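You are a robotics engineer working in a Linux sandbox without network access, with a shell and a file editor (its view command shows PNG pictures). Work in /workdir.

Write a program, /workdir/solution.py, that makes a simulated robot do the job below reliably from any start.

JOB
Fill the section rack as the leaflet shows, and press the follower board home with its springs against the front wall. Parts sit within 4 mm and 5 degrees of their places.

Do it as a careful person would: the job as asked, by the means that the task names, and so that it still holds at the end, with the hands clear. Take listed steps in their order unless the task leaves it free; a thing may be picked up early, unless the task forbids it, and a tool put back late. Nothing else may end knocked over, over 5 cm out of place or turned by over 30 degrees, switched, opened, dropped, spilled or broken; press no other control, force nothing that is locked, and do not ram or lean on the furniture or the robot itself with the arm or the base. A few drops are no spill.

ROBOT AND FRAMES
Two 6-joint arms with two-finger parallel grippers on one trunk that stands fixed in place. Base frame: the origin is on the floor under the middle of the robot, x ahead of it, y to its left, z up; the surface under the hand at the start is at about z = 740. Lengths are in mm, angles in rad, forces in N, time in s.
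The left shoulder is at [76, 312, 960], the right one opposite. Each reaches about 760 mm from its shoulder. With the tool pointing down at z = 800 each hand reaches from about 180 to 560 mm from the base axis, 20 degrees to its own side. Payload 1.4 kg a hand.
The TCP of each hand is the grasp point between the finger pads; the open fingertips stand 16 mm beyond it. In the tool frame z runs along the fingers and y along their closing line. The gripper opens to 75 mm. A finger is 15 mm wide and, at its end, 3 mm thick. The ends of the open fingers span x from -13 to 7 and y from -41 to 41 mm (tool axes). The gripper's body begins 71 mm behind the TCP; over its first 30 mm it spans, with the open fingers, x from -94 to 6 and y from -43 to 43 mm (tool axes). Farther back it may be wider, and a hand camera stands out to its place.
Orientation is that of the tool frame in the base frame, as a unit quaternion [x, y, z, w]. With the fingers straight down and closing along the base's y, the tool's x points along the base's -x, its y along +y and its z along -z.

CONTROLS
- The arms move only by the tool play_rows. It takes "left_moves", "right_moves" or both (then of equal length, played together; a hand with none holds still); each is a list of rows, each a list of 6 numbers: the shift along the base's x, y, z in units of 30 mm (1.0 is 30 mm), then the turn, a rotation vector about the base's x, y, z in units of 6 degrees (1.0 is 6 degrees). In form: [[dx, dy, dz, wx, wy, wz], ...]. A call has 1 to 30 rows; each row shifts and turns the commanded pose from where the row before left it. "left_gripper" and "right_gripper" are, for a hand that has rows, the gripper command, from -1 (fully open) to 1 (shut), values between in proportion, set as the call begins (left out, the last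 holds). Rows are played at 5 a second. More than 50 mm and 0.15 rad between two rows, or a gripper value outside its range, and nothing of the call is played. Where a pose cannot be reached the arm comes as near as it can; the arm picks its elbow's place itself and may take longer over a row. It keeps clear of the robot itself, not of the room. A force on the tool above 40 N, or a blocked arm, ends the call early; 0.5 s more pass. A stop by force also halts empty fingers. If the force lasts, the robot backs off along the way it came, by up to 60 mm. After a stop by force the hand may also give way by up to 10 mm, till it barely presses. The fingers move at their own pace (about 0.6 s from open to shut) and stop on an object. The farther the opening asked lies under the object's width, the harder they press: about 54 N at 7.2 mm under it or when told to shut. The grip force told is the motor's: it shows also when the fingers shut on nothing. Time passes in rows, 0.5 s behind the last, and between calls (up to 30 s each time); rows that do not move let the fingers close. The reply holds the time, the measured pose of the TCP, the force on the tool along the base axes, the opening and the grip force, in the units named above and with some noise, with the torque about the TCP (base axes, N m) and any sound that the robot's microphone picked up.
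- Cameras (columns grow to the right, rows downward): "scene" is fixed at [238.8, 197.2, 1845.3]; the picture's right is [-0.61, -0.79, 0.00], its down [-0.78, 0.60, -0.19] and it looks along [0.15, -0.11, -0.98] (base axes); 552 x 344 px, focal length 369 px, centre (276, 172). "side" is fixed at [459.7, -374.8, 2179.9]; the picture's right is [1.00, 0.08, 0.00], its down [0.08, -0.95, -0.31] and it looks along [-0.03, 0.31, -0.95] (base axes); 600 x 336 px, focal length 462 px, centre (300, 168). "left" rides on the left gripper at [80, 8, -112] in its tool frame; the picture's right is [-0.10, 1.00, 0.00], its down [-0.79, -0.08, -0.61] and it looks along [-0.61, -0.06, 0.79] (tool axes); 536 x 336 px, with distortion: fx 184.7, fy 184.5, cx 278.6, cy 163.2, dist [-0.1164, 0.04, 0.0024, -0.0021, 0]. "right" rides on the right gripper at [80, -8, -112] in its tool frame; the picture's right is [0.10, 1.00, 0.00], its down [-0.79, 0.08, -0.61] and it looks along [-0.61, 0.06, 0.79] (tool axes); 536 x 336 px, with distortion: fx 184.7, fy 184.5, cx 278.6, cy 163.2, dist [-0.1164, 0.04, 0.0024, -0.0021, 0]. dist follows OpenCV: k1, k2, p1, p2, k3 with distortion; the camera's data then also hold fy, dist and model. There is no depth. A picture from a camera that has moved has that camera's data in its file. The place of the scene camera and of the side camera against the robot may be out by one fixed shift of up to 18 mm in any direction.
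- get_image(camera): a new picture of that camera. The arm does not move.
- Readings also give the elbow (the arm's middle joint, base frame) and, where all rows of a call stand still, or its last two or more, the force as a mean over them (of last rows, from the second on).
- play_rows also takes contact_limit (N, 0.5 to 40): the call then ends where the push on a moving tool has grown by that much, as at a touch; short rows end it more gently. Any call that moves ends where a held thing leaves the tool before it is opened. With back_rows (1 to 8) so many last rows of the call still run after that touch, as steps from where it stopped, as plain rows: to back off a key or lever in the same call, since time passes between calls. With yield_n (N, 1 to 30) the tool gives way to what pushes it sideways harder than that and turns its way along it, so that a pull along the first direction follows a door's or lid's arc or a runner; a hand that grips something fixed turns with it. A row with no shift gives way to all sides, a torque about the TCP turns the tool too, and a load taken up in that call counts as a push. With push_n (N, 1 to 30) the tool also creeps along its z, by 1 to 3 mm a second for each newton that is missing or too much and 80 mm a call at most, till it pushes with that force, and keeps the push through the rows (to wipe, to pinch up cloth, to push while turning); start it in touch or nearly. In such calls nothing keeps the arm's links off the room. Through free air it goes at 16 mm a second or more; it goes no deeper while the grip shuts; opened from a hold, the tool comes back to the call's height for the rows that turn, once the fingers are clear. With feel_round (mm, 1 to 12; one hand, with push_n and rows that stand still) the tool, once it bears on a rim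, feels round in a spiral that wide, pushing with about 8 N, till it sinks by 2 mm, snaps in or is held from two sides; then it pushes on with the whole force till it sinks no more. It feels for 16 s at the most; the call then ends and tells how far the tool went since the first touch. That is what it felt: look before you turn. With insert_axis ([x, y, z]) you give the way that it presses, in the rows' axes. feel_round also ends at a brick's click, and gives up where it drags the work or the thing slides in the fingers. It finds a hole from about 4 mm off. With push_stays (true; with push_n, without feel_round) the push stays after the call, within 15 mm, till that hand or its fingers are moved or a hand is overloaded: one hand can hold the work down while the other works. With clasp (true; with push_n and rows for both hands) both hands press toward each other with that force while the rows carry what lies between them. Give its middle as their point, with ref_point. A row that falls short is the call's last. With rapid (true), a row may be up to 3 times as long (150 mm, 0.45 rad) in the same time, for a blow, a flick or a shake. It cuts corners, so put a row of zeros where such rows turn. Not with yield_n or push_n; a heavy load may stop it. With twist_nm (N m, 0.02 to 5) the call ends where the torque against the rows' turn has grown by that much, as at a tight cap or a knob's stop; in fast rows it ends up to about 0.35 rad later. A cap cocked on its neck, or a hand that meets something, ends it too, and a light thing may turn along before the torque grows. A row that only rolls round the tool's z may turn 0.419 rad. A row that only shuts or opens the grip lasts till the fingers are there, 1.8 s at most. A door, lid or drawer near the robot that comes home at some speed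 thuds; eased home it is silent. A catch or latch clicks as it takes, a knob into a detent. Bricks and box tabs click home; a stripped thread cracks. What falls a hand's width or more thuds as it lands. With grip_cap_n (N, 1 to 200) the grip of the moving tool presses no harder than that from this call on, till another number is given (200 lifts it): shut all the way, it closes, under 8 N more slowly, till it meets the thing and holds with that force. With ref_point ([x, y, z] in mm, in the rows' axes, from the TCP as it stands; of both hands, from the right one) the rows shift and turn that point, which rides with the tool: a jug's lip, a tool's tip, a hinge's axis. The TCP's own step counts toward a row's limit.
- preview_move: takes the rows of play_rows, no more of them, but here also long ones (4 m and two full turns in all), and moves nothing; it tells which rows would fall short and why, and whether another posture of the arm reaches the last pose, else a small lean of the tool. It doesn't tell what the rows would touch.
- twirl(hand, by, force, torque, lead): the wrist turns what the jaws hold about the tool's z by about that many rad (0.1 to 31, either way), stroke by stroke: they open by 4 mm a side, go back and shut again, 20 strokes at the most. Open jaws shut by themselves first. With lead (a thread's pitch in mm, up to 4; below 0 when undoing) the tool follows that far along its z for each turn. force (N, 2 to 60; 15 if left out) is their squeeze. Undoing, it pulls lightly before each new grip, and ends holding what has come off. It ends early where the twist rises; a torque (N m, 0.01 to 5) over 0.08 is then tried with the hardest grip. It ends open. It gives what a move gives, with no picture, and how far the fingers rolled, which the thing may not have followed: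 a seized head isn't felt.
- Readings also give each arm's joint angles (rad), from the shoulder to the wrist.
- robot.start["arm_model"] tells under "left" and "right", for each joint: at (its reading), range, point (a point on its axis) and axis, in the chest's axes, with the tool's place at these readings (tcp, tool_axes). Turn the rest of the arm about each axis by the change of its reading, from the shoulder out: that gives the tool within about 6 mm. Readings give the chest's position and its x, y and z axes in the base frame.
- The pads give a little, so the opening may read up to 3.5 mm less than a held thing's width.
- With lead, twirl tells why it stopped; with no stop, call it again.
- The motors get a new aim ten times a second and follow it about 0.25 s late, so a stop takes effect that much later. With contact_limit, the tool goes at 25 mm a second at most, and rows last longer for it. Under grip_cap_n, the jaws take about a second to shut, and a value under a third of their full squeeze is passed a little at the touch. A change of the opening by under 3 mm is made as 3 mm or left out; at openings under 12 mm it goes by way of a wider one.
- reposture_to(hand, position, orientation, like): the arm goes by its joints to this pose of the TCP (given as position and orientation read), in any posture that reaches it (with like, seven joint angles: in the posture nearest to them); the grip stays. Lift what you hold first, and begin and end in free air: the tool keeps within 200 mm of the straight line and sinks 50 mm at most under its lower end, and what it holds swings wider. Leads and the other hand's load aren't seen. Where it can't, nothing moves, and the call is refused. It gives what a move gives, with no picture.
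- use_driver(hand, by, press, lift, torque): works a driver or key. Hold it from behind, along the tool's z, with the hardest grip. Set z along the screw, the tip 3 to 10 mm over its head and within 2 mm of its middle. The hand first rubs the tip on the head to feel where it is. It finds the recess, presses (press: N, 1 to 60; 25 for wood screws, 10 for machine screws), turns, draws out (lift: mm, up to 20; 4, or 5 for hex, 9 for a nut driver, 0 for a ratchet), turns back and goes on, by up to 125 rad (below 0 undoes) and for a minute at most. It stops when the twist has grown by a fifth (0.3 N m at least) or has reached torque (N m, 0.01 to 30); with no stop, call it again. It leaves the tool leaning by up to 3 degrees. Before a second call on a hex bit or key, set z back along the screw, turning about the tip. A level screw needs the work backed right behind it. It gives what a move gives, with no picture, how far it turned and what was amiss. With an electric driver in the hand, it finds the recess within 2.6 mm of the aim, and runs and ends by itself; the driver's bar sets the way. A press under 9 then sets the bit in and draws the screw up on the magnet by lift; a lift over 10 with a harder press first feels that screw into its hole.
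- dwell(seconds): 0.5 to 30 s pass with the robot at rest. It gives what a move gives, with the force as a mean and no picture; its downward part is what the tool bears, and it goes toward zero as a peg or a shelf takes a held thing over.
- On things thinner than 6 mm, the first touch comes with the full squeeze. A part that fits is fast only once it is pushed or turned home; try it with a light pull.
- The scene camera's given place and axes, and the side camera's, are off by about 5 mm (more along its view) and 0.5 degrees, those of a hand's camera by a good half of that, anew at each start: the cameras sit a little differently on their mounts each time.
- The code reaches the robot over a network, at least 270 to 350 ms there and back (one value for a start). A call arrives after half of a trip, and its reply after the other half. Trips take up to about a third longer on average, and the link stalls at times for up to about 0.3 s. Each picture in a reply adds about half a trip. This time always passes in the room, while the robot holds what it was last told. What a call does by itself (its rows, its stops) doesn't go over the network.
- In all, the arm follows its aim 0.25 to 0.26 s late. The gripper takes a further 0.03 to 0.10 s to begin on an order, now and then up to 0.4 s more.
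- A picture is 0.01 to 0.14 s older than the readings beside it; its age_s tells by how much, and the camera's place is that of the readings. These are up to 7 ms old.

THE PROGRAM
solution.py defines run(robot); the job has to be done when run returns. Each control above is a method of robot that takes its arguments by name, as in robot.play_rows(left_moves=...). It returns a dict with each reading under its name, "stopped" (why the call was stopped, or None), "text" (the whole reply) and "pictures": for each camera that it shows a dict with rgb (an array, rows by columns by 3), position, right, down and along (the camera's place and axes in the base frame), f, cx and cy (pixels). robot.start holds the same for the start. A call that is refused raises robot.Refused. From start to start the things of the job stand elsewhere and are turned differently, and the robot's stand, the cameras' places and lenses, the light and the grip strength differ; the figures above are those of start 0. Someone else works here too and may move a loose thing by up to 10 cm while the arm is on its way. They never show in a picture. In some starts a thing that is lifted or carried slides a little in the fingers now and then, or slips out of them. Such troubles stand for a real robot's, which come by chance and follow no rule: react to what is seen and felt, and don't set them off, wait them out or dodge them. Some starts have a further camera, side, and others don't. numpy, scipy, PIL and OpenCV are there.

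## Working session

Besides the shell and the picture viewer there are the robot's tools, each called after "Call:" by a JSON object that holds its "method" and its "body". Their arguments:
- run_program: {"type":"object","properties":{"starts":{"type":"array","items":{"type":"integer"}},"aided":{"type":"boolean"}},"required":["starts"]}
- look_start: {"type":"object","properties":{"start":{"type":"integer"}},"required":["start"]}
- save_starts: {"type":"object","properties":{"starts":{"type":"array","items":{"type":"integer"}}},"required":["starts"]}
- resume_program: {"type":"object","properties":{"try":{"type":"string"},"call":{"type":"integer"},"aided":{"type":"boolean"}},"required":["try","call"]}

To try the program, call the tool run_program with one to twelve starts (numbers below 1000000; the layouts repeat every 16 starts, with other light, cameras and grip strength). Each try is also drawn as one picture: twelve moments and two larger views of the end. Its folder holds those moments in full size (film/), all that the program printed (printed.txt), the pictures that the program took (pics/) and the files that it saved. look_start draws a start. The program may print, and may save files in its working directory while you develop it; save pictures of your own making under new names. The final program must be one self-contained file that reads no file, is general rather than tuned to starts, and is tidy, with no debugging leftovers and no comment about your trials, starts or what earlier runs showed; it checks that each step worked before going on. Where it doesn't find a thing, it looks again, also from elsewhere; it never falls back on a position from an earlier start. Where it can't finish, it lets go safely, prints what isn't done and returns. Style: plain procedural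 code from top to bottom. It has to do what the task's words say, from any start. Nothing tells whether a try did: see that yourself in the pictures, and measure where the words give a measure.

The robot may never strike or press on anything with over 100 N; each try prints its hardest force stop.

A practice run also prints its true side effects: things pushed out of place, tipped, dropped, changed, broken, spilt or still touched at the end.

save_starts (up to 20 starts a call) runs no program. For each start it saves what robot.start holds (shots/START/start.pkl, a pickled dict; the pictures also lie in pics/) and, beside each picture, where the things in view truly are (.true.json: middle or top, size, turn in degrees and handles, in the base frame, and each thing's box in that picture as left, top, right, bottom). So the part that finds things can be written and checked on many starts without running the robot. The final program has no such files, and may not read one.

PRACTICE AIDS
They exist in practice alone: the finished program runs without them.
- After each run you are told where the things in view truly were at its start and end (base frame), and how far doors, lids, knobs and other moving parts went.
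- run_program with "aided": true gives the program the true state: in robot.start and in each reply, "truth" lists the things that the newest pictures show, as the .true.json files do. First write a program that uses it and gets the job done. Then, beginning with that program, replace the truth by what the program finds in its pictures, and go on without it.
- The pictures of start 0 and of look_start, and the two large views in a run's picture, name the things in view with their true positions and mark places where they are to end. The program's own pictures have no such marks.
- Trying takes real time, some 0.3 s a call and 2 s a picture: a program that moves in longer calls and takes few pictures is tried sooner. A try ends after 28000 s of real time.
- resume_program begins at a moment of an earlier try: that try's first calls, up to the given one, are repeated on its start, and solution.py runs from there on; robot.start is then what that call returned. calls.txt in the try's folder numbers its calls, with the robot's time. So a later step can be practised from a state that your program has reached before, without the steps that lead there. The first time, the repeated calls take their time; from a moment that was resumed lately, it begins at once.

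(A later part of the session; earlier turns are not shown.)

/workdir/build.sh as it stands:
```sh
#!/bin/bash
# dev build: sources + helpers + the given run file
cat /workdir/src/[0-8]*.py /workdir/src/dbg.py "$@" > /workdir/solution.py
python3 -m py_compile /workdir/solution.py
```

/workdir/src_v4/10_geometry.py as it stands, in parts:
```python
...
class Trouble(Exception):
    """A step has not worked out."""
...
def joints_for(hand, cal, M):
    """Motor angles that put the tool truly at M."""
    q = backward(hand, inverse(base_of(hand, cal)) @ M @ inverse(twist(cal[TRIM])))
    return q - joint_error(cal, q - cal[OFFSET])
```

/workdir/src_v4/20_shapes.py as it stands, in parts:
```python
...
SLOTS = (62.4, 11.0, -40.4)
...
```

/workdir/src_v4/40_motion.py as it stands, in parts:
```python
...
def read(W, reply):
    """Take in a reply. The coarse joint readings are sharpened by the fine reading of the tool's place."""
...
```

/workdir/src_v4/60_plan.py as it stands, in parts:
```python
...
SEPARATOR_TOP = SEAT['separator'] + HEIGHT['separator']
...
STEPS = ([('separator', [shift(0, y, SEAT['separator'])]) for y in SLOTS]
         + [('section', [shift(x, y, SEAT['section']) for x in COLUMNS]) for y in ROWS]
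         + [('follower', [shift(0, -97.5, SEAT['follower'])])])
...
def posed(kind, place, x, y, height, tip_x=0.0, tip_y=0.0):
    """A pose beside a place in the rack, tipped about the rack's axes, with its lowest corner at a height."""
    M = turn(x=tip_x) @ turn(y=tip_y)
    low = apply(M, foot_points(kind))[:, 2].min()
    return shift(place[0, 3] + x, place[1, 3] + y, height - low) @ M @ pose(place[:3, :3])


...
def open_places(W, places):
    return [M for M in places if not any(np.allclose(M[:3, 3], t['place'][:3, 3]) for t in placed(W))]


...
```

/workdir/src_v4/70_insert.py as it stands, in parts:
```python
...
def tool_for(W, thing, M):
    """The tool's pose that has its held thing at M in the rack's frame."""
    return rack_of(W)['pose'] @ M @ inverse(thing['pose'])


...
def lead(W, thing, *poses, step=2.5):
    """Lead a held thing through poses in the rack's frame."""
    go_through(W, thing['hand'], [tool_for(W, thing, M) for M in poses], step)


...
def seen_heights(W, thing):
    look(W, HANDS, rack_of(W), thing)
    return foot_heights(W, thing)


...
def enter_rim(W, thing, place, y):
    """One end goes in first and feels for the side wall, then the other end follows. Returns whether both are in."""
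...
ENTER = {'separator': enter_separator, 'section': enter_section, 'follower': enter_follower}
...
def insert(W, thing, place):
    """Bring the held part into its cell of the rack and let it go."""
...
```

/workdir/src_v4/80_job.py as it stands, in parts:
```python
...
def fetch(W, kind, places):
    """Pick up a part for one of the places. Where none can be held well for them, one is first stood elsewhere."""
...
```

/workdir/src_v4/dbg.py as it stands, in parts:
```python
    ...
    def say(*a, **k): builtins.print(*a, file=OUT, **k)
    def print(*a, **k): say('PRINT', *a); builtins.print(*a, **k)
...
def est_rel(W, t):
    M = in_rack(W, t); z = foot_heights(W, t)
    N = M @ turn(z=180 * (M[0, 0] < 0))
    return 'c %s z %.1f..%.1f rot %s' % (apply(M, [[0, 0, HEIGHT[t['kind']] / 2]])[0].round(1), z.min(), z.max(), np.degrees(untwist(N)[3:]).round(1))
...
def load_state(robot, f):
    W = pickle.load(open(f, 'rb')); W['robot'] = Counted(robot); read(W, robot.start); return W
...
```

```bash
cd /workdir; cut -c1-170 runs/039_start96/out.txt | head -75
```

```text
STATE s1 t 0.0 calls 0
stock 18 views rac(502,27,3) sec(399,278,83) sec(404,-183,91) sec(498,-178,99) sec(302,288,112) sec(511,276,99) sec(307,-80,80) sec(649,-181,97) sec(628,237,114) fol(475,
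   l dq [-0.8  0.5  0.2  3.6 -3.1  0.7] sag [ 0.7 -0.1  0.1] base [18.4 -0.2 -2.   0.  -0.   0. ] mount [ 1.9 -0.6 -0.4] [0.  0.2 0. ]
   r dq [-0.4  0.4 -0.  -2.9 -0.5 -3.9] sag [ 0.5 -0.2  0.2] base [-11.9  -1.8   0.3  -0.   -0.   -0. ] mount [1.2 1.7 6.2] [ 0.4  0.1 -0.1]
STATE s2 t 101.9 calls 42
-- section 6 at [307. -80.] right cost 0.8 G [  0.    0.  114.5] [180.   0. 180.] -> [ 299. -197.] 80 t 131.4
    1 grab      84 c [-200.1  -96.1   54. ] z 0.0..0.1 rot [-0.   0.  76.7] T [-200.3  -95.6   54. ] tilt 0 foot 0 R 501 31 3
      grip 37.1
    2 lift      77 c [-199.8  -96.3   79.1] z 24.4..25.7 rot [-0.7  0.2 76.5] T [-200.3  -95.6   79. ] tilt 0 foot 25 R 501 31 3
    3 set_down  78 c [-212.  -212.1  186. ] z 131.5..132.4 rot [ 0.2 -0.4 77.6] T [-212.3 -210.2  186. ] tilt 1 foot 131 R 501 31 3
    4 set_down  80 c [-215.2 -212.8   63.9] z 9.5..10.4 rot [ 0.6  0.  76.5] T [-214.3 -211.1   64. ] tilt 1 foot 9 R 501 31 3
      let go c [-217.9 -216.9   54.6] z -1.4..2.6 rot [ 0.4  2.3 76.9] open 55
    5 set_down  82 c [-217.6 -215.    53.9] z -0.1..-0.1 rot [-0.   0.  77.2] T [-217.5 -213.9   54. ] tilt 0 foot 0 R 501 31 3
-- rack 0 at [502.  26.] left cost 7.7 G [-115.    0.  114.] [ 90.   0. 180.] -> [422.  26.] 3 t 190.7
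TROUBLE the rack is not where it should be in run>work>bring_rack_near>drag>grab>look
    6 grab      19 [501.6  26.2 740.1] [2.7 0.  0. ] T [ 0.  0. 58.] tilt 0 foot 0 R 407 62 3
      grip 29.2
PRINT Taking a fresh look, since the rack is not where it should be.
STATE s3 t 198.2 calls 71
stock 18 views rac(409,58,3) sec(399,279,83) sec(403,-182,91) sec(498,-178,99) sec(295,-198,80) sec(511,276,98) sec(302,288,112) sec(648,-181,98) sec(627,237,114) fol(475
   l dq [-0.7  0.5  0.1  3.6 -3.1  0.7] sag [0.7 0.1 0.1] base [18.2  0.8 -2.4  0.  -0.   0. ] mount [ 2.  -0.1 -0.4] [0.  0.2 0. ]
   r dq [-0.5  0.4  0.3 -3.2 -0.5 -3.8] sag [ 0.5 -0.2  0.3] base [-12.5  -0.9   3.3  -0.   -0.   -0. ] mount [1.1 0.9 6.6] [ 0.4  0.1 -0.1]
STATE s4 t 306.9 calls 113
STATE s5 t 306.9 calls 113
-- separator 10 at [478. 404.] left cost 0.0 G [ 0.   0.  82.5] [180.   0. 180.] -> [ 0. 62.] 0 t 325.6
    7 grab      67 c [ 83.7 339.9  51.7] z 7.7..7.9 rot [-2.9  0.1 -2.4] T [ 85.9 340.   52. ] tilt 1 foot 8 R 407 62 3
      grip 1.0
    8 lift      94 c [ 84.5 342.1  71.5] z 27.2..27.9 rot [-2.8  0.2 -2.8] T [ 87.  340.9  68. ] tilt 3 foot 24 R 407 62 3
    9 insert    84/79 c [ -3.2  62.1 176.1] z 125.2..139.2 rot [ 0.2 -3.6 -0.3] T [ -2.7  62.2 175. ] tilt 4 foot 124 R 407 62 3
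      lined     c [ -0.9  61.8 171.6] z 119.1..136.4 rot [-0.  -4.4 -0. ] q3 76
   10 enter_sep 84/76 c [ -2.8  62.2 157.2] z 108.3..118.2 rot [ 1.  -2.5 -0.1] T [ -2.7  62.2 157. ] tilt 3 foot 107 R 407 62 3
      lined     c [ -1.   61.3 159.2] z 109.0..121.4 rot [ 0.7 -3.1 -0. ] q3 76
   11 enter_sep 84/63 c [ -2.4  62.  146.2] z 100.7..103.6 rot [ 1.6 -0.7 -0.1] T [ -1.7  62.2 146. ] tilt 2 foot 98 R 407 62 3
      let go c [-0.5 61.5 61.2] z 17.1..17.2 rot [-0.4  0.  -0.3] open 12
   12 seat_part 84/83 c [ 0.1 61.9 61.4] z 17.2..17.5 rot [ 0.1  0.1 -0. ] T [ 0.2 62.1 60. ] tilt 0 foot 16 R 407 62 3
STATE s6 t 398.7 calls 150
-- separator 11 at [472. 370.] left cost 0.0 G [ 0.   0.  82.5] [180.   0. 180.] -> [ 0. 11.] 0 t 405.4
   13 grab      83 c [ 77.5 305.7  51.9] z 7.8..8.0 rot [-1.5  0.  -3.2] T [ 84.1 305.   52. ] tilt 1 foot 8 R 407 62 3
      grip 1.0
   14 lift      97 c [ 77.1 306.8  74.5] z 30.1..30.9 rot [-1.3  0.2 -3.1] T [ 85.1 305.   75. ] tilt 1 foot 31 R 407 62 3
   15 insert    82/72 c [  3.6  13.8 178.1] z 127.0..141.3 rot [ 0.8 -3.6  0.1] T [  3.7  13.8 178. ] tilt 4 foot 126 R 407 62 3
   16 line_up   83/74 c [ -1.5  11.1 171.4] z 120.0..135.0 rot [-0.5 -3.8  0.1] T [ -0.4  11.  171. ] tilt 5 foot 118 R 407 62 3
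      lined     c [ -1.3  10.6 172.6] z 120.1..137.3 rot [-0.1 -4.4  0.1] q3 69
  !! play_rows stopped in row 5 (left hand): the held thing left the tool; the commanded pose is now the measured one ["left joints allow a turn about the tool's z of: [2
TROUBLE the left arm stopped short: stopped in row 5 (left hand): the held thing left the tool; the commanded pose is now the measured one in run>work>fill_rack>insert>en
PRINT Taking a fresh look, since the left arm stopped short: stopped in row 5 (left hand): the held thing left the tool; the commanded pose is now the measured one.
STATE s7 t 458.8 calls 176
stock 52 views rac(409,58,3) sec(400,279,83) sec(404,-182,91) sec(295,-198,80) sec(302,288,112) sec(498,-178,99) sec(511,276,99) sec(648,-181,98) sec(628,238,114) fol(475
   l dq [-0.7  0.6 -0.4  3.9 -3.2  0.7] sag [0.6 0.2 0.1] base [17.8  1.  -4.8  0.  -0.   0. ] mount [ 2.1  1.2 -0.8] [0.1 0.2 0. ]
   r dq [-0.5  0.5  0.3 -3.3 -0.5 -3.8] sag [ 0.5 -0.2  0.2] base [-12.4  -0.9   2.9  -0.   -0.   -0. ] mount [1.2 1.8 6.4] [ 0.5  0.1 -0.2]
STATE s8 t 779.8 calls 294
   17 seat_part 71/70 c [-0.1 62.2 61.2] z 17.1..17.4 rot [-0.1  0.1 -0.3] T [ 0.2 62.1 60. ] tilt 0 foot 16 R 407 62 3
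STATE s9 t 817.8 calls 300
-- separator 11 at [478. 436.] left cost 0.0 G [ 0.   0.  82.5] [180.   0. 180.] -> [ 0. 11.] 0 t 824.5
   18 grab      67 c [ 87.8 372.3  51.3] z 7.3..7.4 rot [ 0.9 -0.  -3.6] T [ 87.6 372.9  52. ] tilt 1 foot 8 R 407 62 3
      grip 1.0
   19 lift      94 c [ 85.4 372.   75.6] z 30.5..32.7 rot [ 1.2  0.5 -3.7] T [ 84.6 372.1  77. ] tilt 2 foot 32 R 407 62 3
   20 insert    68/71 c [ -1.8  13.3 181. ] z 129.6..144.7 rot [ 0.5 -3.8  0.4] T [ -1.3  14.1 181. ] tilt 4 foot 129 R 407 62 3
   21 line_up   68/65 c [ -0.6  11.  171.2] z 117.9..136.7 rot [ 0.8 -4.8  0.1] T [  0.6  12.  172. ] tilt 5 foot 119 R 407 62 3
      lined     c [ -1.5  10.6 171.6] z 119.0..136.5 rot [ 0.5 -4.4 -0. ] q3 64
   22 enter_sep 69/76 c [ -3.4  10.6 159.7] z 110.2..121.4 rot [ 1.2 -2.8  0.1] T [ -2.4  11.1 161. ] tilt 3 foot 111 R 407 62 3
      lined     c [ -1.5  10.5 159.5] z 109.4..121.7 rot [ 1.2 -3.1  0.2] q3 65
   23 enter_sep 70/77 c [ -2.3  10.3 146.4] z 99.8..105.0 rot [ 1.9 -1.3 -0.1] T [ -1.5  10.1 147. ] tilt 3 foot 99 R 407 62 3
      let go c [ 0.5 11.1 60.2] z 15.8..16.6 rot [ 0.1 -0.2 -0. ] open 12
   24 seat_part 72/60/68 c [-0.  10.9 61.6] z 17.6..17.7 rot [-0.1 -0.   0. ] T [ 0.6 11.  60. ] tilt 0 foot 16 R 407 62 3
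STATE s10 t 931.4 calls 355
TROUBLE a separator is missing in run>work>fill_rack>fetch
PRINT Taking a fresh look, since a separator is missing.
STATE s11 t 931.4 calls 355
stock 53 views rac(409,59,3) sec(404,-182,91) sec(400,279,83) sec(302,288,112) sec(295,-198,80) sec(498,-178,99) sec(511,276,99) sec(648,-181,98) sec(628,237,114) fol(475
   l dq [-0.7  0.6 -0.5  4.  -3.2  0.7] sag [0.7 0.3 0. ] base [17.8  0.8 -5.   0.  -0.   0. ] mount [ 2.2  1.1 -0.6] [0.1 0.2 0. ]
   r dq [-0.5  0.5  0.3 -3.2 -0.5 -3.8] sag [ 0.5 -0.1  0.2] base [-12.3  -1.1   2.9  -0.   -0.   -0. ] mount [1.2 1.9 6.3] [ 0.5  0.1 -0.2]
STATE s12 t 1257.7 calls 475
   25 seat_part 76/78/50 c [ 0.1 12.3 60.9] z 16.5..17.2 rot [-0.1  0.2  0.6] T [ 0.6 11.  60. ] tilt 0 foot 16 R 407 62 3
STATE s13 t 1295.2 calls 481
```

View /workdir/runs/039_start96/film.png

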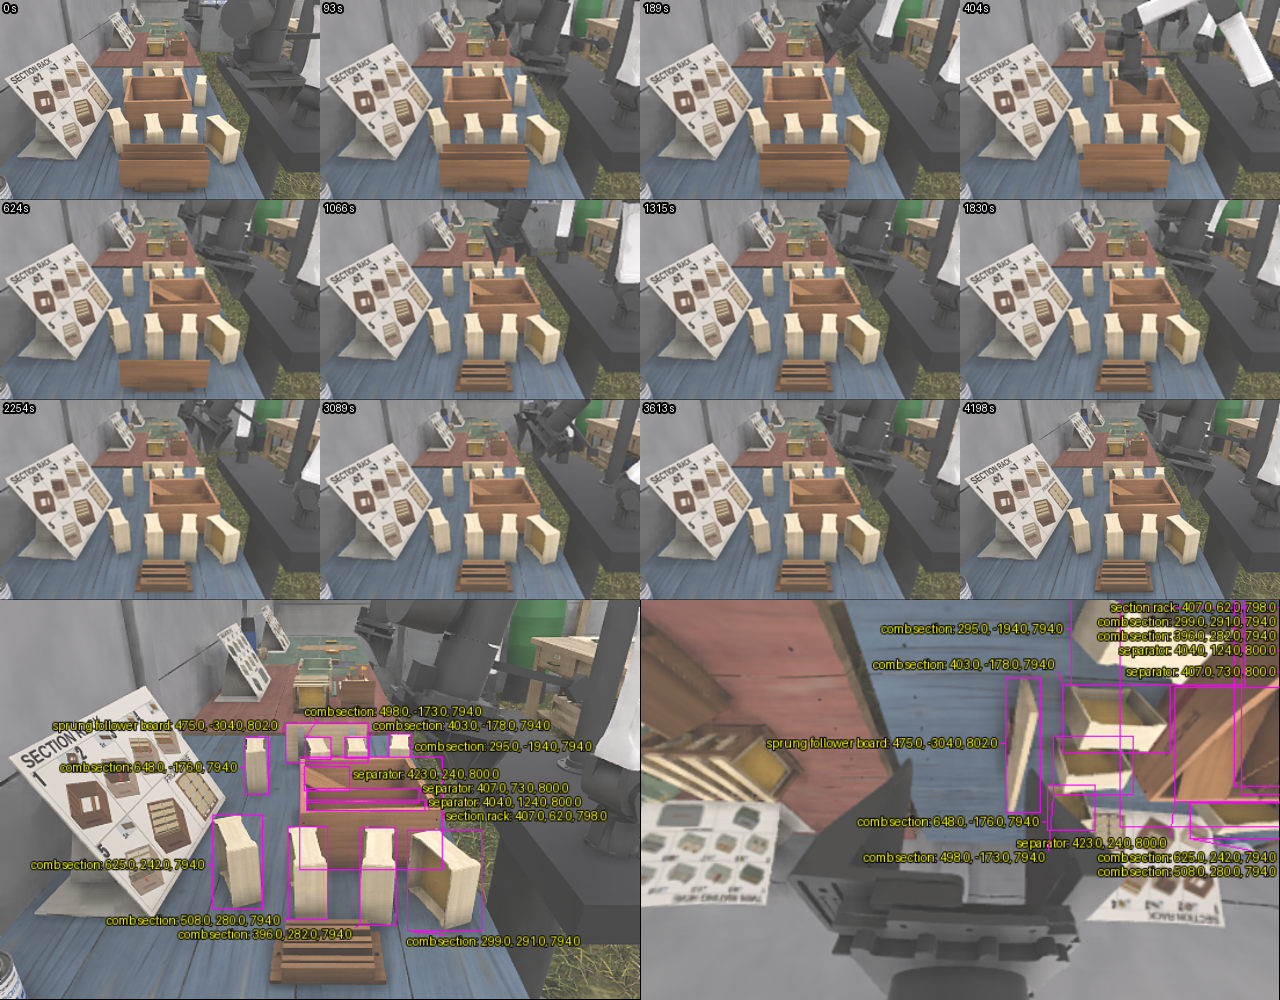

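```bash
cd /workdir && grep -a '!!' runs/039_start96/out.txt | cut -c1-900; echo; grep -av '^   [lr] dq\|^STATE\|lined\|let go\|   grip\|PRINT' runs/039_start101/out.txt | cut -c1-175 | head -70
```

```text
  !! play_rows stopped in row 5 (left hand): the held thing left the tool; the commanded pose is now the measured one ["left joints allow a turn about the tool's z of: [2.793, -1.396]", 'stopped in row 5 (left hand): the held thing left the tool; the commanded pose is now the measured one'] [array([34., 34., 69., 71., 96., 36.])]

stock 18 views rac(353,36,-90) sec(371,267,104) sec(284,235,84) sec(388,-196,99) sec(299,-170,91) sec(484,-183,84) sec(224,-145,141) sec(187,258,99) sec(455,283,88) fol(370,-3
-- separator 10 at [366. 370.] left cost 0.2 G [ 0.7  0.  82.6] [180.  10. 180.] -> [ 0. 62.] 0 t 130.2
    1 grab      86 c [-330.9   14.6   51.9] z 7.9..8.0 rot [-1.3 -1.3 89.8] T [-331.   15.   52.] tilt 1 foot 8 R 360 40 -90
    2 lift      96 c [-331.6   14.    74.9] z 30.8..31.1 rot [-1.2 -1.3 89.5] T [-331.   14.   75.] tilt 2 foot 31 R 360 40 -90
    3 insert    79/61 c [ -3.   60.5 182.9] z 131.6..146.4 rot [ 0.3 -3.7 -0.1] T [ -3.  60. 184.] tilt 4 foot 132 R 360 40 -90
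    4 line_up   79/71 c [ -2.1  62.1 171.4] z 119.5..135.5 rot [ 0.5 -4.  -0. ] T [ -1.  62. 172.] tilt 4 foot 119 R 360 40 -90
    5 enter_sep 79/68 c [ -2.5  62.6 162.3] z 110.8..126.1 rot [-0.1 -3.9 -0. ] T [ -2.  62. 163.] tilt 4 foot 112 R 360 40 -90
    6 enter_sep 79/78 c [ -2.1  63.7 146.8] z 97.9..107.9 rot [-0.9 -2.5  0.1] T [ -2.  63. 148.] tilt 3 foot 99 R 360 40 -90
    7 seat_part 77/72 c [-0.  62.2 61.2] z 17.0..17.3 rot [ 0.1 -0.1 -0.1] T [ 0. 63. 60.] tilt 0 foot 16 R 360 40 -90
-- separator 11 at [366. 404.] left cost 0.0 G [ 0.   0.  82.5] [180.   0. 180.] -> [ 0. 11.] 0 t 209.2
    8 grab      63 c [-366.1   14.9   51.8] z 7.8..8.0 rot [  2.2  -2.2 -89.6] T [-366.   15.   52.] tilt 1 foot 8 R 360 40 -90
    9 lift      92 c [-367.8   15.2   78.4] z 33.1..35.7 rot [  2.1  -1.1 -89.9] T [-366.   16.   79.] tilt 2 foot 34 R 360 40 -90
   10 insert    76/56 c [ -2.2   7.6 183.3] z 133.5..145.3 rot [-0.2 -3.  -0.8] T [  0.   7. 183.] tilt 4 foot 131 R 360 40 -90
   11 line_up   75/63 c [ -0.7  11.9 172.2] z 113.6..143.4 rot [ 0.8 -7.6  0.5] T [ -1.  12. 171.] tilt 6 foot 116 R 360 40 -90
   12 enter_sep 77/72 c [ -3.5  10.1 162.2] z 113.5..123.0 rot [ 0.5 -2.4 -0.1] T [ -3.  10. 162.] tilt 2 foot 114 R 360 40 -90
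   13 enter_sep 75/76 c [ -2.8  11.5 147.3] z 99.3..107.3 rot [-0.6 -2.   0. ] T [ -2.  11. 148.] tilt 2 foot 101 R 360 40 -90
   14 seat_part 73/62/58 c [ 9.4  8.9 63.8] z 19.5..20.1 rot [-2.   0.1 -0.2] T [ 1. 11. 60.] tilt 0 foot 16 R 360 40 -90
-- separator 11 at [360.  27.] left cost 0.0 G [ 0.   0.  82.5] [180.   0. 180.] -> [0. 0.] 0 t 288.9
TROUBLE the separator is not where it should be in run>work>fill_rack>seat_parts>grab>look
   15 grab      45 c [ 9.   9.7 63.6] z 19.4..19.9 rot [-1.7  0.1 -0. ] T [ 1. 11. 60.] tilt 0 foot 16 R 360 40 -90
stock 18 views rac(352,37,-90) sec(388,-196,99) sec(284,236,84) sec(299,-170,91) sec(371,267,104) sec(484,-183,85) sec(224,-145,140) sec(186,258,99) sec(455,283,88) fol(369,-3
   16 seat_part 82/57/53 c [13.9  9.6 62.9] z 18.6..19.3 rot [-1.3  0.2  0.4] T [ 1. 11. 60.] tilt 0 foot 16 R 360 40 -90
-- separator 2 at [361.  23.] left cost 0.0 G [ 0.   0.  82.5] [180.   0. 180.] -> [0. 0.] 0 t 441.6
   17 grab      58 c [13.8 10.6 62.9] z 18.7..19.2 rot [-1.2  0.1 -1.1] T [ 1. 11. 60.] tilt 0 foot 16 R 360 40 -90
   18 lift      94 c [12.5 11.2 75.6] z 29.8..33.3 rot [-1.   0.9 -0.3] T [ 0. 11. 73.] tilt 1 foot 27 R 360 40 -90
   19 seat_part 73/69/56 c [ 0.1  9.  62.4] z 18.3..18.5 rot [-1.9  0.  -0.4] T [-1. 12. 60.] tilt 0 foot 16 R 360 40 -90
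-- separator 12 at [364. 436.] left cost 0.0 G [ 0.   0.  82.5] [180.   0. 180.] -> [  0. -40.] 0 t 476.3
   20 grab      72 c [-394.9   12.2   51.5] z 7.5..7.8 rot [-3.5 -3.5 89.5] T [-399.   15.   52.] tilt 1 foot 8 R 360 40 -90
   21 lift      94 c [-401.6   12.3   77.4] z 32.8..34.1 rot [-1.6 -2.1 89.7] T [-401.   15.   78.] tilt 3 foot 33 R 360 40 -90
   22 insert    76/77 c [  1.5 -42.2 182.5] z 129.5..147.8 rot [-0.1 -4.6 -0.8] T [  4. -42. 184.] tilt 5 foot 130 R 360 40 -90
   23 line_up   73/65 c [ -1.9 -39.7 171.3] z 114.4..140.7 rot [ 0.4 -6.7  0. ] T [  0. -39. 172.] tilt 5 foot 119 R 360 40 -90
   24 enter_sep 76/72 c [ -3.3 -41.6 158.1] z 110.9..117.3 rot [ 0.9 -1.6 -0.3] T [ -2. -41. 160.] tilt 1 foot 114 R 360 40 -90
   25 enter_sep 76/70 c [ -0.9 -40.8 154.1] z 103.2..117.1 rot [ 0.  -3.5 -0.2] T [  0. -40. 156.] tilt 2 foot 108 R 360 40 -90
   26 enter_sep 74/70 c [ -3.3 -40.2 160. ] z 111.5..120.6 rot [-2.1 -2.3 -0.2] T [ -2. -39. 161.] tilt 3 foot 115 R 360 40 -90
   27 enter_sep 73/77 c [ -2.4 -39.2 146.4] z 98.9..106.0 rot [-2.2 -1.8 -0. ] T [ -2. -38. 147.] tilt 2 foot 102 R 360 40 -90
   28 seat_part 76/53/62/69 c [ 15.3 -42.5  63.7] z 19.6..19.8 rot [-1.8  0.  -0.4] T [ -1. -40.  60.] tilt 0 foot 16 R 360 40 -90
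-- separator 1 at [415.  21.] left cost 0.0 G [ 0.   0.  82.5] [180.   0. 180.] -> [0. 0.] 0 t 591.1
   29 grab      73 c [17.1 61.8 61.9] z 17.9..18.0 rot [-0.  -0.  -0.1] T [ 0. 63. 60.] tilt 0 foot 16 R 360 40 -90
   30 lift      96 c [16.6 62.3 84.9] z 40.8..41.0 rot [ 0.1  0.  -0.1] T [ 0. 62. 83.] tilt 0 foot 39 R 360 40 -90
   31 seat_part 73/65/59/52 c [ 18.6 -40.4  62.7] z 18.3..19.1 rot [-1.6  0.2 -0.3] T [  0. -41.  60.] tilt 0 foot 16 R 360 42 -90
-- separator 12 at [311.  20.] left cost 0.0 G [ 0.   0.  82.5] [180.   0. 180.] -> [0. 0.] 0 t 627.1
   32 grab      51 c [ 18.7 -39.1  62.7] z 18.3..19.1 rot [-1.6  0.2 -0. ] T [  0. -41.  60.] tilt 0 foot 16 R 360 42 -90
   33 lift      94 c [ 17.9 -39.5  83.4] z 39.2..39.6 rot [-1.2  0.1 -0.2] T [  0. -40.  80.] tilt 1 foot 36 R 361 42 -90
   34 seat_part 77/63/71/80 c [  0.6 -41.8  64.7] z 20.5..21.0 rot [-1.7  0.1 -0.6] T [ -1.3 -40.   60. ] tilt 0 foot 16 R 360 44 -91
-- separator 12 at [310.  41.] left cost 0.0 G [ 0.   0.  82.5] [180.   0. 180.] -> [0. 0.] 0 t 665.9
TROUBLE the separator is not where it should be in run>work>fill_rack>seat_parts>grab>look
   35 grab      45 c [  0.6 -41.2  64.8] z 20.6..21.0 rot [-1.5  0.1 -0.3] T [ -1.3 -40.   60. ] tilt 0 foot 16 R 360 44 -91
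stock 18 views rac(353,41,-90) sec(284,236,84) sec(388,-196,100) sec(371,268,104) sec(299,-170,91) sec(485,-183,84) sec(225,-145,141) sec(186,258,99) sec(455,284,87) fol(370,-
   36 seat_part 82/57/73/69 c [  0.5 -42.   64.2] z 20.1..20.3 rot [-1.2  0.  -0.2] T [ -1.3 -40.   60. ] tilt 0 foot 16 R 360 44 -91
-- separator 3 at [310.  41.] left cost 0.0 G [ 0.   0.  82.5] [180.   0. 180.] -> [0. 0.] 0 t 818.0
TROUBLE the separator is not where it should be in run>work>fill_rack>seat_parts>grab>look
   37 grab      45 c [  0.4 -40.5  64.2] z 20.1..20.2 rot [-1.   0.  -0.2] T [ -1.3 -40.   60. ] tilt 0 foot 16 R 360 44 -91
stock 18 views rac(352,41,-90) sec(388,-196,99) sec(284,236,84) sec(371,268,104) sec(299,-170,91) sec(484,-183,84) sec(186,258,99) sec(225,-145,140) sec(455,284,88) fol(370,-3
   38 seat_part 83/62/58/79 c [  0.3 -41.7  63.8] z 19.7..19.9 rot [-0.9 -0.  -0.2] T [ -1.3 -40.   60. ] tilt 0 foot 16 R 360 44 -91
-- separator 3 at [311.  41.] left cost 0.0 G [ 0.   0.  82.5] [180.   0. 180.] -> [0. 0.] 0 t 973.0
   39 grab      73 c [  0.3 -40.5  63.9] z 19.8..20.0 rot [-0.8 -0.1 -0.3] T [ -1.3 -40.   60. ] tilt 0 foot 16 R 360 44 -91
   40 lift      89 c [ -0.1 -39.4  89.5] z 44.3..46.8 rot [-0.6 -0.6 -0.4] T [ -0.3 -40.   86. ] tilt 1 foot 42 R 360 44 -91
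   41 seat_part 77/72/71/83 c [  0.4 -41.5  63.9] z 19.6..20.2 rot [-1.6  0.1 -0.2] T [ -0.3 -40.   60. ] tilt 0 foot 16 R 360 44 -91
-- separator 3 at [310.  41.] left cost 0.0 G [ 0.   0.  82.5] [180.   0. 180.] -> [0. 0.] 0 t 1004.1
TROUBLE the separator is not where it should be in run>work>fill_rack>seat_parts>grab>look
   42 grab      42 c [  0.3 -41.4  63.9] z 19.6..20.2 rot [-1.6  0.1 -0.2] T [ -0.3 -40.   60. ] tilt 0 foot 16 R 360 44 -91
stock 18 views rac(353,42,-90) sec(388,-196,99) sec(284,236,84) sec(371,268,104) sec(299,-170,91) sec(485,-182,85) sec(225,-145,141) sec(186,258,99) sec(455,284,88) fol(370,-3
TROUBLE the separator is not where it should be in run>work>fill_rack>seat_parts>look
   43 seat_part 83/46/59/72 c [  0.3 -41.6  63.3] z 19.1..19.6 rot [-1.4  0.1  0.2] T [ -0.3 -40.   60. ] tilt 0 foot 16 R 360 44 -91
stock 18 views rac(353,41,-90) sec(284,236,84) sec(299,-170,91) sec(388,-196,99) sec(371,268,104) sec(485,-183,84) sec(225,-145,140) sec(186,258,99) sec(455,284,88) fol(370,-3
   44 seat_part 82/57/67/79 c [  0.2 -41.2  63. ] z 18.8..19.1 rot [-1.2  0.1  0.1] T [ -0.3 -40.   60. ] tilt 0 foot 16 R 360 44 -91
-- separator 2 at [363.  49.] left cost 0.0 G [ 0.   0.  82.5] [180.   0. 180.] -> [0. 0.] 0 t 1292.2
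   45 grab      82 c [-7.2 10.9 62.2] z 17.8..18.6 rot [-0.4 -0.2 -0.1] T [-1.2 12.  60. ] tilt 0 foot 16 R 360 44 -91
   46 lift      86 c [-7.8 11.4 86.5] z 41.5..43.6 rot [-0.  -0.5 -0.3] T [-1.2 11.  85. ] tilt 0 foot 40 R 360 44 -91
   47 seat_part 76/62/76/66 c [  0.  -40.7  62.1] z 17.7..18.5 rot [-0.9 -0.2 -0.1] T [ -0.3 -40.   60. ] tilt 0 foot 16 R 360 44 -91
```

```bash
cd /workdir && for s in 101 107 111; do echo == $s; grep -a '^--\|TROUBLE\|!!' runs/039_start$s/out.txt | cut -c1-150 | awk '!/no section can/ || !c++' | tail -22; done; grep -a -B22 'does not go in' runs/039_start111/out.txt | grep -av 'lined\|PRINT' | cut -c1-150 | head -30
```

```text
== 101
-- separator 12 at [310.  41.] left cost 0.0 G [ 0.   0.  82.5] [180.   0. 180.] -> [0. 0.] 0 t 665.9
TROUBLE the separator is not where it should be in run>work>fill_rack>seat_parts>grab>look
-- separator 3 at [310.  41.] left cost 0.0 G [ 0.   0.  82.5] [180.   0. 180.] -> [0. 0.] 0 t 818.0
TROUBLE the separator is not where it should be in run>work>fill_rack>seat_parts>grab>look
-- separator 3 at [311.  41.] left cost 0.0 G [ 0.   0.  82.5] [180.   0. 180.] -> [0. 0.] 0 t 973.0
-- separator 3 at [310.  41.] left cost 0.0 G [ 0.   0.  82.5] [180.   0. 180.] -> [0. 0.] 0 t 1004.1
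TROUBLE the separator is not where it should be in run>work>fill_rack>seat_parts>grab>look
TROUBLE the separator is not where it should be in run>work>fill_rack>seat_parts>look
-- separator 2 at [363.  49.] left cost 0.0 G [ 0.   0.  82.5] [180.   0. 180.] -> [0. 0.] 0 t 1292.2
-- section 4 at [284. 236.] left cost 0.3 G [ -0.5  -0.5 112.8] [179.6   5.  175. ] -> [-54.  88.] 0 t 1324.5
-- section 6 at [ 388. -196.] right cost 1.4 G [ -2.7   0.5 112.2] [-177.7   24.9 -174.5] -> [54. 88.] 180 t 1417.1
-- section 7 at [371. 268.] left cost 0.0 G [  0.    0.  114.5] [180.   0. 180.] -> [-54.  37.] 0 t 1501.8
-- section 7 at [389.  92.] left cost 0.0 G [  0.    0.  114.5] [180.   0. 180.] -> [0. 0.] 0 t 1580.2
-- section 8 at [ 485. -182.] right cost 0.6 G [ -2.7   0.  114. ] [180.  20. 180.] -> [54. 37.] 180 t 1618.5
-- section 11 at [455. 284.] left cost 0.0 G [  0.    0.  114.5] [180.   0. 180.] -> [-54. -15.] 0 t 1699.8
-- section 11 at [338.  92.] left cost 0.0 G [  0.    0.  114.5] [180.   0. 180.] -> [0. 0.] 0 t 1793.2
-- section 9 at [ 225. -145.] right cost 0.3 G [ -8.9   0.  114.4] [180.  10. 180.] -> [ 54. -15.] 180 t 1829.4
-- section 5 at [ 299. -169.] right cost 0.0 G [ -0.7   0.  114.5] [180.   5. 180.] -> [ 54. -66.] 180 t 1902.4
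-- section 5 at [287.  -7.] left cost 0.0 G [  0.    0.  114.5] [ -0.   0. 180.] -> [0. 0.] 0 t 1981.2
-- section 10 at [186. 258.] left cost 4.5 G [ 52.5 -23.7  63.9] [ 90. -42. 180.] -> [231. 259.] 84 t 2011.9
-- section 10 at [218. 259.] left cost 1.4 G [  0.   -0.5 112.8] [180.   0. 175.] -> [-54. -66.] 0 t 2066.5
-- follower 12 at [ 370. -313.] right cost 0.2 G [  0.7  -0.  110.4] [ -0.  10. 180.] -> [  0. -98.] 0 t 2149.9
== 107
-- section 6 at [238. 199.] left cost 0.6 G [  0.    0.  114.5] [ -0.   0. 180.] -> [242. 276.] 90 t 135.8
-- rack 0 at [447.  86.] left cost 6.5 G [   0.  -119.5  114. ] [180.   0. 180.] -> [367.  86.] -88 t 189.9
-- separator 10 at [416. 494.] left cost 0.3 G [ 0.7  0.  82.6] [180.  10. 180.] -> [ 0. 62.] 0 t 221.6
-- separator 11 at [418. 426.] left cost 0.0 G [ 0.   0.  82.5] [180.   0. 180.] -> [ 0. 11.] 0 t 321.2
-- separator 12 at [420. 462.] left cost 0.0 G [ 0.   0.  82.5] [180.   0. 180.] -> [  0. -40.] 0 t 416.7
-- section 1 at [340. 294.] left cost 0.4 G [ -2.1   0.  114.2] [ -0. -15. 180.] -> [-54.  88.] 0 t 504.1
-- section 8 at [ 588. -125.] right cost 2.3 G [ -3.6   0.5 111.6] [-176.5   34.8 -173.9] -> [54. 88.] 180 t 606.6
-- section 2 at [436. 327.] left cost 0.2 G [ -1.4   0.  114.4] [180.  10. 180.] -> [-54.  37.] 0 t 702.2
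-- section 4 at [ 436. -159.] right cost 1.0 G [  2.2  -0.5 112.4] [   1.8   19.9 -174.7] -> [54. 37.] 0 t 785.9
-- section 6 at [237. 280.] left cost 0.0 G [ -0.7   0.  114.5] [180.   5. 180.] -> [-54. -15.] 0 t 881.7
-- section 3 at [ 341. -114.] right cost 0.4 G [ -2.1   0.  114.2] [180.  15. 180.] -> [ 54. -15.] 180 t 965.4
-- section 7 at [536. 319.] left cost 0.2 G [ -1.4   0.  114.4] [180.  10. 180.] -> [-54. -66.] 0 t 1041.1
TROUBLE no section can be brought to its place in run>work>fill_rack>fetch
== 111
-- rack 0 at [485. 104.] left cost 7.3 G [   0.  -119.5  114. ] [180.   0. 180.] -> [425. 104.] -93 t 130.6
-- separator 10 at [516. 426.] left cost 2.7 G [-22.7   0.   83.2] [180.  35. 180.] -> [ 0. 62.] 0 t 164.4
-- separator 11 at [524. 460.] left cost 0.2 G [ 0.7  0.  82.6] [180.  10. 180.] -> [ 0. 11.] 0 t 264.8
-- separator 10 at [494. 118.] left cost 0.0 G [ 0.   0.  82.5] [ -0.   0. 180.] -> [0. 0.] 0 t 351.4
-- separator 10 at [494. 110.] left cost 0.0 G [ 0.   0.  82.5] [ -0.   0. 180.] -> [0. 0.] 0 t 391.2
-- separator 12 at [516. 492.] left cost 0.3 G [-24.3   0.   82.6] [180.  10. 180.] -> [  0. -40.] 0 t 432.5
-- separator 11 at [442.  93.] left cost 0.0 G [ 0.   0.  82.5] [180.   0. 180.] -> [0. 0.] 0 t 630.3
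-- section 2 at [350. 330.] left cost 1.7 G [ -1.2  -0.8 110.9] [  -2.7  -14.8 -169.7] -> [-54.  88.] 0 t 661.0
-- section 1 at [462. 329.] left cost 3.4 G [  2.3   0.7 110.4] [ 174.3  -29.5 -168.5] -> [54. 88.] 180 t 754.3
-- section 1 at [459. 326.] left cost 3.3 G [  2.3   0.7 110.4] [ 174.3  -29.5 -168.5] -> [54. 88.] 180 t 1099.5
-- section 5 at [537. 307.] left cost 0.3 G [  0.5   0.5 112.8] [ 179.6   -5.  -175. ] -> [-54.  37.] 180 t 1181.1
-- section 4 at [ 360. -144.] left cost 1.2 G [  9.7   0.5 112.4] [ 178.2  -19.9 -174.7] -> [54. 37.] 180 t 1254.6
-- section 3 at [ 457. -103.] right cost 1.3 G [ -2.7   0.5 112.2] [-177.7   24.9 -174.5] -> [ 54. -15.] 180 t 1337.7
-- section 8 at [684. 235.] left cost 4.1 G [52.5 24.9 62.7] [ 90.  48. 180.] -> [538. 295.] 77 t 1430.3
-- section 8 at [531. 296.] left cost 0.2 G [ -1.4   0.  114.4] [ -0. -10. 180.] -> [-54. -15.] 0 t 1482.8
-- section 6 at [ 585. -126.] right cost 2.3 G [ -2.    0.7 110.6] [-175.4   24.6 -169. ] -> [ 54. -66.] 180 t 1575.0
-- section 7 at [ 677. -131.] right cost 8.2 G [52.5 24.9 62.7] [ 90.  48. 180.] -> [351. 334.] 166 t 1661.5
-- section 7 at [352. 330.] left cost 0.0 G [  0.    0.  114.5] [ -0.   0. 180.] -> [-54. -66.] 0 t 1725.9
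-- follower 9 at [ 527. -258.] right cost 1.2 G [ 14.2  -0.  110.1] [ -0.  25. 180.] -> [  0. -98.] 0 t 1798.0
   48 enter_rim 82/70 c [ 54.8  87.8 157.8] z 103.6..104.0 rot [ 0.1 -0.1 -0.6] T [ 54.1  86.  158. ] tilt 1 foot 104 R 431 96 -94
   49 enter_sec 85/73 c [ 54.8  88.7 157.2] z 101.8..104.6 rot [ 1.  -1.  -0.5] T [ 54.1  87.  158. ] tilt 1 foot 104 R 431 96 -94
   50 line_up   83/66 c [ 55.6  86.4 177.4] z 119.0..128.2 rot [0.2 4.8 0.1] T [ 56.2  85.1 178. ] tilt 5 foot 120 R 431 96 -94
   51 enter_rim 82/72 c [ 55.3  85.5 157.2] z 102.0..104.3 rot [-0.1 -1.2 -0.4] T [ 54.3  84.  158. ] tilt 1 foot 104 R 431 96 -94
   52 enter_sec 83/70 c [ 55.7  88.3 156.4] z 101.4..103.4 rot [ 0.9 -0.6 -0.3] T [ 54.1  87.  158. ] tilt 1 foot 103 R 431 96 -94
   53 line_up   83/65 c [ 54.4  84.8 177.8] z 119.2..128.9 rot [0.2 5.1 0.1] T [ 54.3  83.  178. ] tilt 5 foot 119 R 431 96 -94
   54 enter_rim 84/74 c [ 55.1  86.9 158.8] z 104.2..105.5 rot [ 0.2 -0.6 -0.2] T [ 54.2  85.  160. ] tilt 1 foot 105 R 431 96 -94
   55 enter_sec 83/72 c [ 55.   88.5 156.7] z 101.7..103.8 rot [ 1.  -0.7 -0.4] T [ 54.1  87.  158. ] tilt 1 foot 103 R 431 96 -94
   56 line_up   84/61 c [ 54.9  86.6 178.6] z 120.1..129.4 rot [1.6 4.3 0.3] T [ 55.2  85.1 179. ] tilt 5 foot 120 R 431 96 -94
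   57 enter_rim 83/75 c [ 54.8  87.4 159.3] z 104.9..105.6 rot [ 0.2  0.3 -0.1] T [ 54.1  86.  160. ] tilt 1 foot 105 R 431 96 -94
   58 enter_sec 84/69 c [ 54.1  88.3 157.5] z 102.4..104.6 rot [ 1.2 -0.7 -0.3] T [ 54.1  87.  159. ] tilt 1 foot 104 R 431 96 -94
   59 line_up   84/70 c [ 54.7  84.2 178.1] z 120.2..128.2 rot [1.7 3.5 0.2] T [ 55.3  83.1 178. ] tilt 4 foot 120 R 431 96 -94
   60 enter_rim 84/71 c [ 55.   85.6 159.7] z 104.9..106.4 rot [-0.  -0.8 -0. ] T [ 54.3  84.  161. ] tilt 0 foot 106 R 431 96 -94
   61 enter_sec 83/70 c [ 54.4  87.9 157.1] z 102.0..104.2 rot [ 1.1 -0.7 -0.1] T [ 54.1  86.  158. ] tilt 1 foot 104 R 431 96 -94
   62 enter_rim 83/74 c [ 55.   87.9 158.3] z 104.1..104.6 rot [-0.1  0.2 -0.1] T [ 54.1  86.  159. ] tilt 1 foot 104 R 431 96 -94
   63 enter_sec 83/74 c [ 54.4  88.1 156.8] z 101.9..103.6 rot [ 0.9 -0.5 -0.1] T [ 54.1  87.  158. ] tilt 1 foot 104 R 431 96 -94
```

```bash
cd /workdir && grep -a -A12 't 754.3\|t 1099.5' runs/039_start111/out.txt | cut -c1-150; grep -a -B1 't 754.3' runs/039_start111/out.txt; python3 - <<'EOF'
import re,glob
# tries per insertion
for f in sorted(glob.glob('/workdir/runs/039*/out.txt')):
    s=open(f,errors='ignore').read().split('\n-- ')[1:]
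    print(f[-20:-8],' '.join('%s:%d/%d'%(b[:3],b.count('enter_rim')+b.count('enter_sep'),b.count('enter_sec')) for b in s if 'insert' in b))
EOF
```

```text
-- section 1 at [462. 329.] left cost 3.4 G [  2.3   0.7 110.4] [ 174.3  -29.5 -168.5] -> [54. 88.] 180 t 754.3
   44 grab      75 c [-231.6   17.5   53.7] z -0.4..-0.3 rot [ 0.1 -0.   7.3] T [-231.7   15.9   54. ] tilt 0 foot 0 R 431 96 -94
      grip 37.4
   45 lift      76 c [-235.5   21.7   83.3] z 27.6..31.1 rot [0.8 1.5 6.1] T [-234.9   19.7   85. ] tilt 1 foot 30 R 431 96 -94
   46 insert    81/59 c [ 57.9  88.8 189.8] z 132.6..139.2 rot [ 0.3  3.4 -1.6] T [ 58.   88.3 190. ] tilt 3 foot 133 R 431 96 -94
   47 line_up   82/64 c [ 53.9  87.3 178.4] z 120.8..128.2 rot [ 0.1  3.9 -1.1] T [ 53.1  86.9 178. ] tilt 4 foot 120 R 431 96 -94
      lined     c [ 54.4  88.1 178.6] z 120.7..128.7 rot [-0.2  4.2  0. ] q3 63
   48 enter_rim 82/70 c [ 54.8  87.8 157.8] z 103.6..104.0 rot [ 0.1 -0.1 -0.6] T [ 54.1  86.  158. ] tilt 1 foot 104 R 431 96 -94
   49 enter_sec 85/73 c [ 54.8  88.7 157.2] z 101.8..104.6 rot [ 1.  -1.  -0.5] T [ 54.1  87.  158. ] tilt 1 foot 104 R 431 96 -94
   50 line_up   83/66 c [ 55.6  86.4 177.4] z 119.0..128.2 rot [0.2 4.8 0.1] T [ 56.2  85.1 178. ] tilt 5 foot 120 R 431 96 -94
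      lined     c [ 55.9  87.2 179.4] z 121.5..129.5 rot [ 0.3  4.1 -0. ] q3 65
   51 enter_rim 82/72 c [ 55.3  85.5 157.2] z 102.0..104.3 rot [-0.1 -1.2 -0.4] T [ 54.3  84.  158. ] tilt 1 foot 104 R 431 96 -94
   52 enter_sec 83/70 c [ 55.7  88.3 156.4] z 101.4..103.4 rot [ 0.9 -0.6 -0.3] T [ 54.1  87.  158. ] tilt 1 foot 103 R 431 96 -94
--
-- section 1 at [459. 326.] left cost 3.3 G [  2.3   0.7 110.4] [ 174.3  -29.5 -168.5] -> [54. 88.] 180 t 1099.5
   68 grab      86 c [-228.1   15.3   53.5] z -0.5..-0.5 rot [ 0.  -0.   8.4] T [-228.5   14.1   54. ] tilt 0 foot 0 R 431 96 -94
      grip 37.4
   69 lift      78 c [-228.4   17.9   81.1] z 25.4..28.7 rot [ 0.5 -1.5  6.3] T [-230.7   15.9   83. ] tilt 1 foot 28 R 431 96 -94
   70 insert    82/66 c [ 57.   90.9 195.4] z 136.2..147.1 rot [ 1.3  5.2 -0.5] T [ 56.8  90.2 196. ] tilt 6 foot 136 R 431 96 -94
   71 line_up   82/66 c [ 52.9  86.8 177.9] z 119.4..128.7 rot [ 0.5  4.7 -0.5] T [ 53.1  85.9 179. ] tilt 5 foot 120 R 431 96 -94
      lined     c [ 54.9  86.3 179.2] z 121.5..129.2 rot [ 0.2  4.  -0.1] q3 64
   72 enter_rim 82/67 c [ 55.5  86.8 158.9] z 104.6..105.2 rot [-0.  -0.3 -0.4] T [ 55.2  85.1 160. ] tilt 1 foot 105 R 431 96 -94
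   73 enter_sec 82/66 c [ 55.4  89.4 144.8] z 90.3..91.3 rot [ 0.8 -0.2  0. ] T [ 54.  88. 146.] tilt 1 foot 91 R 431 96 -94
      let go c [54.6 89.  68.1] z 13.9..14.4 rot [ 0.3 -0.1 -0.2] open 43
   74 seat_part 82/76/77 c [-56.8  88.9  58.6] z 4.3..4.9 rot [ 0.7 -0.  -0.4] T [-55.2  87.4  60. ] tilt 0 foot 6 R 432 96 -94
STATE s11 t 1174.4 calls 519
-- section 5 at [537. 307.] left cost 0.3 G [  0.5   0.5 112.8] [ 179.6   -5.  -175. ] -> [-54.  37.] 180 t 1181.1
STATE s7 t 747.5 calls 334
-- section 1 at [462. 329.] left cost 3.4 G [  2.3   0.7 110.4] [ 174.3  -29.5 -168.5] -> [54. 88.] 180 t 754.3
039_start101 sep:2/0 sep:2/0 sep:4/0 sec:1/1 sec:1/1 sec:1/1 sec:1/1 sec:1/1 sec:1/1 sec:1/1 sec:1/1 fol:1/0
039_start107 sep:2/0 sep:2/0 sep:2/0 sec:1/1 sec:1/1 sec:1/1 sec:1/1 sec:1/1 sec:1/1 sec:1/1
039_start111 sep:2/0 sep:2/0 sep:6/0 sec:1/1 sec:6/6 sec:1/1 sec:1/1 sec:1/1 sec:1/1 sec:1/1 sec:1/1 sec:1/1 fol:1/0
/039_start96 sep:2/0 sep:1/0 sep:2/0
```

```bash
cd /workdir && cat > ex/r4.py <<'EOF'

def enter_section(W, thing, place, stray):
    s, top, front = np.sign(place[0, 3]), SEPARATOR_TOP, place[1, 3] < SLOTS[2]
    if not enter_rim(W, thing, place, (-5 if front else -1.5) + stray):
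        return False
    steps = [(2.5 + stray, top + 2, 7), (2.5 + stray, top - 6, 7), (-2, top - 6, 7), (-2, top - 10, 3), (-1, top - 16)]
    for step in steps:
        M = posed('section', place, s, *step)
        lead(W, thing, M); a = est_rel(W, thing); q = joints_for(thing['hand'], W['cal'][thing['hand']], tool_for(W, thing, M))
        say('   step', step, a, 'dq', np.degrees(q - W['joints'][thing['hand']]).round(1), np.degrees(q).round())
        seen_heights(W, thing)
    raise Trouble('end')
ENTER['section'] = enter_section
def run(robot):
    W = load_state(robot, '/workdir/runs/039_start111/s7.pkl')
    try:
        insert(W, *fetch(W, 'section', open_places(W, STEPS[3][1])))
    except Exception: say(traceback.format_exc()[-200:])
EOF
./build.sh ex/r4.py
```

```text
(no output)
```

Call:
{"method": "resume_program", "body": {"try": "runs/039_start111", "call": 334, "aided": true}}

```text
start 111: the program ran to its end; ended at 827 s after 40 calls; force stops 0; side effects: sr sec4 is still touched; picture: runs/040_start111/film.png
truly, at the start (base frame, mm): section rack middle [485.0, 102.0, 798.0], turned -94.0 degrees; separator middle [525.0, 489.0, 792.0], turned 0.0 degrees; separator middle [525.0, 456.0, 792.0], turned 0.0 degrees; separator middle [525.0, 421.0, 792.0], turned 0.0 degrees; comb section middle [685.0, 230.0, 794.0], turned -89.0 degrees; comb section middle [676.0, -135.0, 794.0], turned -89.0 degrees; comb section middle [539.0, 304.0, 794.0], turned -94.0 degrees; comb section middle [584.0, -130.0, 794.0], turned -87.0 degrees; comb section middle [463.0, 326.0, 794.0], turned -86.0 degrees; comb section middle [456.0, -106.0, 794.0], turned -90.0 degrees; comb section middle [351.0, 328.0, 794.0], turned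 -90.0 degrees; comb section middle [360.0, -145.0, 794.0], turned -121.0 degrees; sprung follower board middle [525.0, -254.0, 802.0], turned -180.0 degrees; divider middle [405.0, -798.0, 800.0], turned 0.0 degrees
truly, at the end (base frame, mm): section rack middle [431.0, 96.0, 798.0], turned -94.0 degrees; separator middle [390.0, 98.0, 800.0], turned -94.0 degrees; separator middle [442.0, 96.0, 800.0], turned -94.0 degrees; separator middle [493.0, 91.0, 800.0], turned -94.0 degrees; comb section middle [685.0, 230.0, 794.0], turned -89.0 degrees; comb section middle [676.0, -135.0, 794.0], turned -89.0 degrees; comb section middle [539.0, 304.0, 794.0], turned -94.0 degrees; comb section middle [584.0, -130.0, 794.0], turned -87.0 degrees; comb section middle [515.0, 36.0, 886.0], turned -93.0 degrees; comb section middle [456.0, -106.0, 794.0], turned -90.0 degrees; comb section middle [522.0, 144.0, 800.0], turned 87.0 degrees; comb section middle [360.0, -145.0, 794.0], turned -121.0 degrees; sprung follower board middle [525.0, -254.0, 802.0], turned -180.0 degrees; leaflet middle [889.0, 190.0, 873.0], turned -92.0 degrees
```

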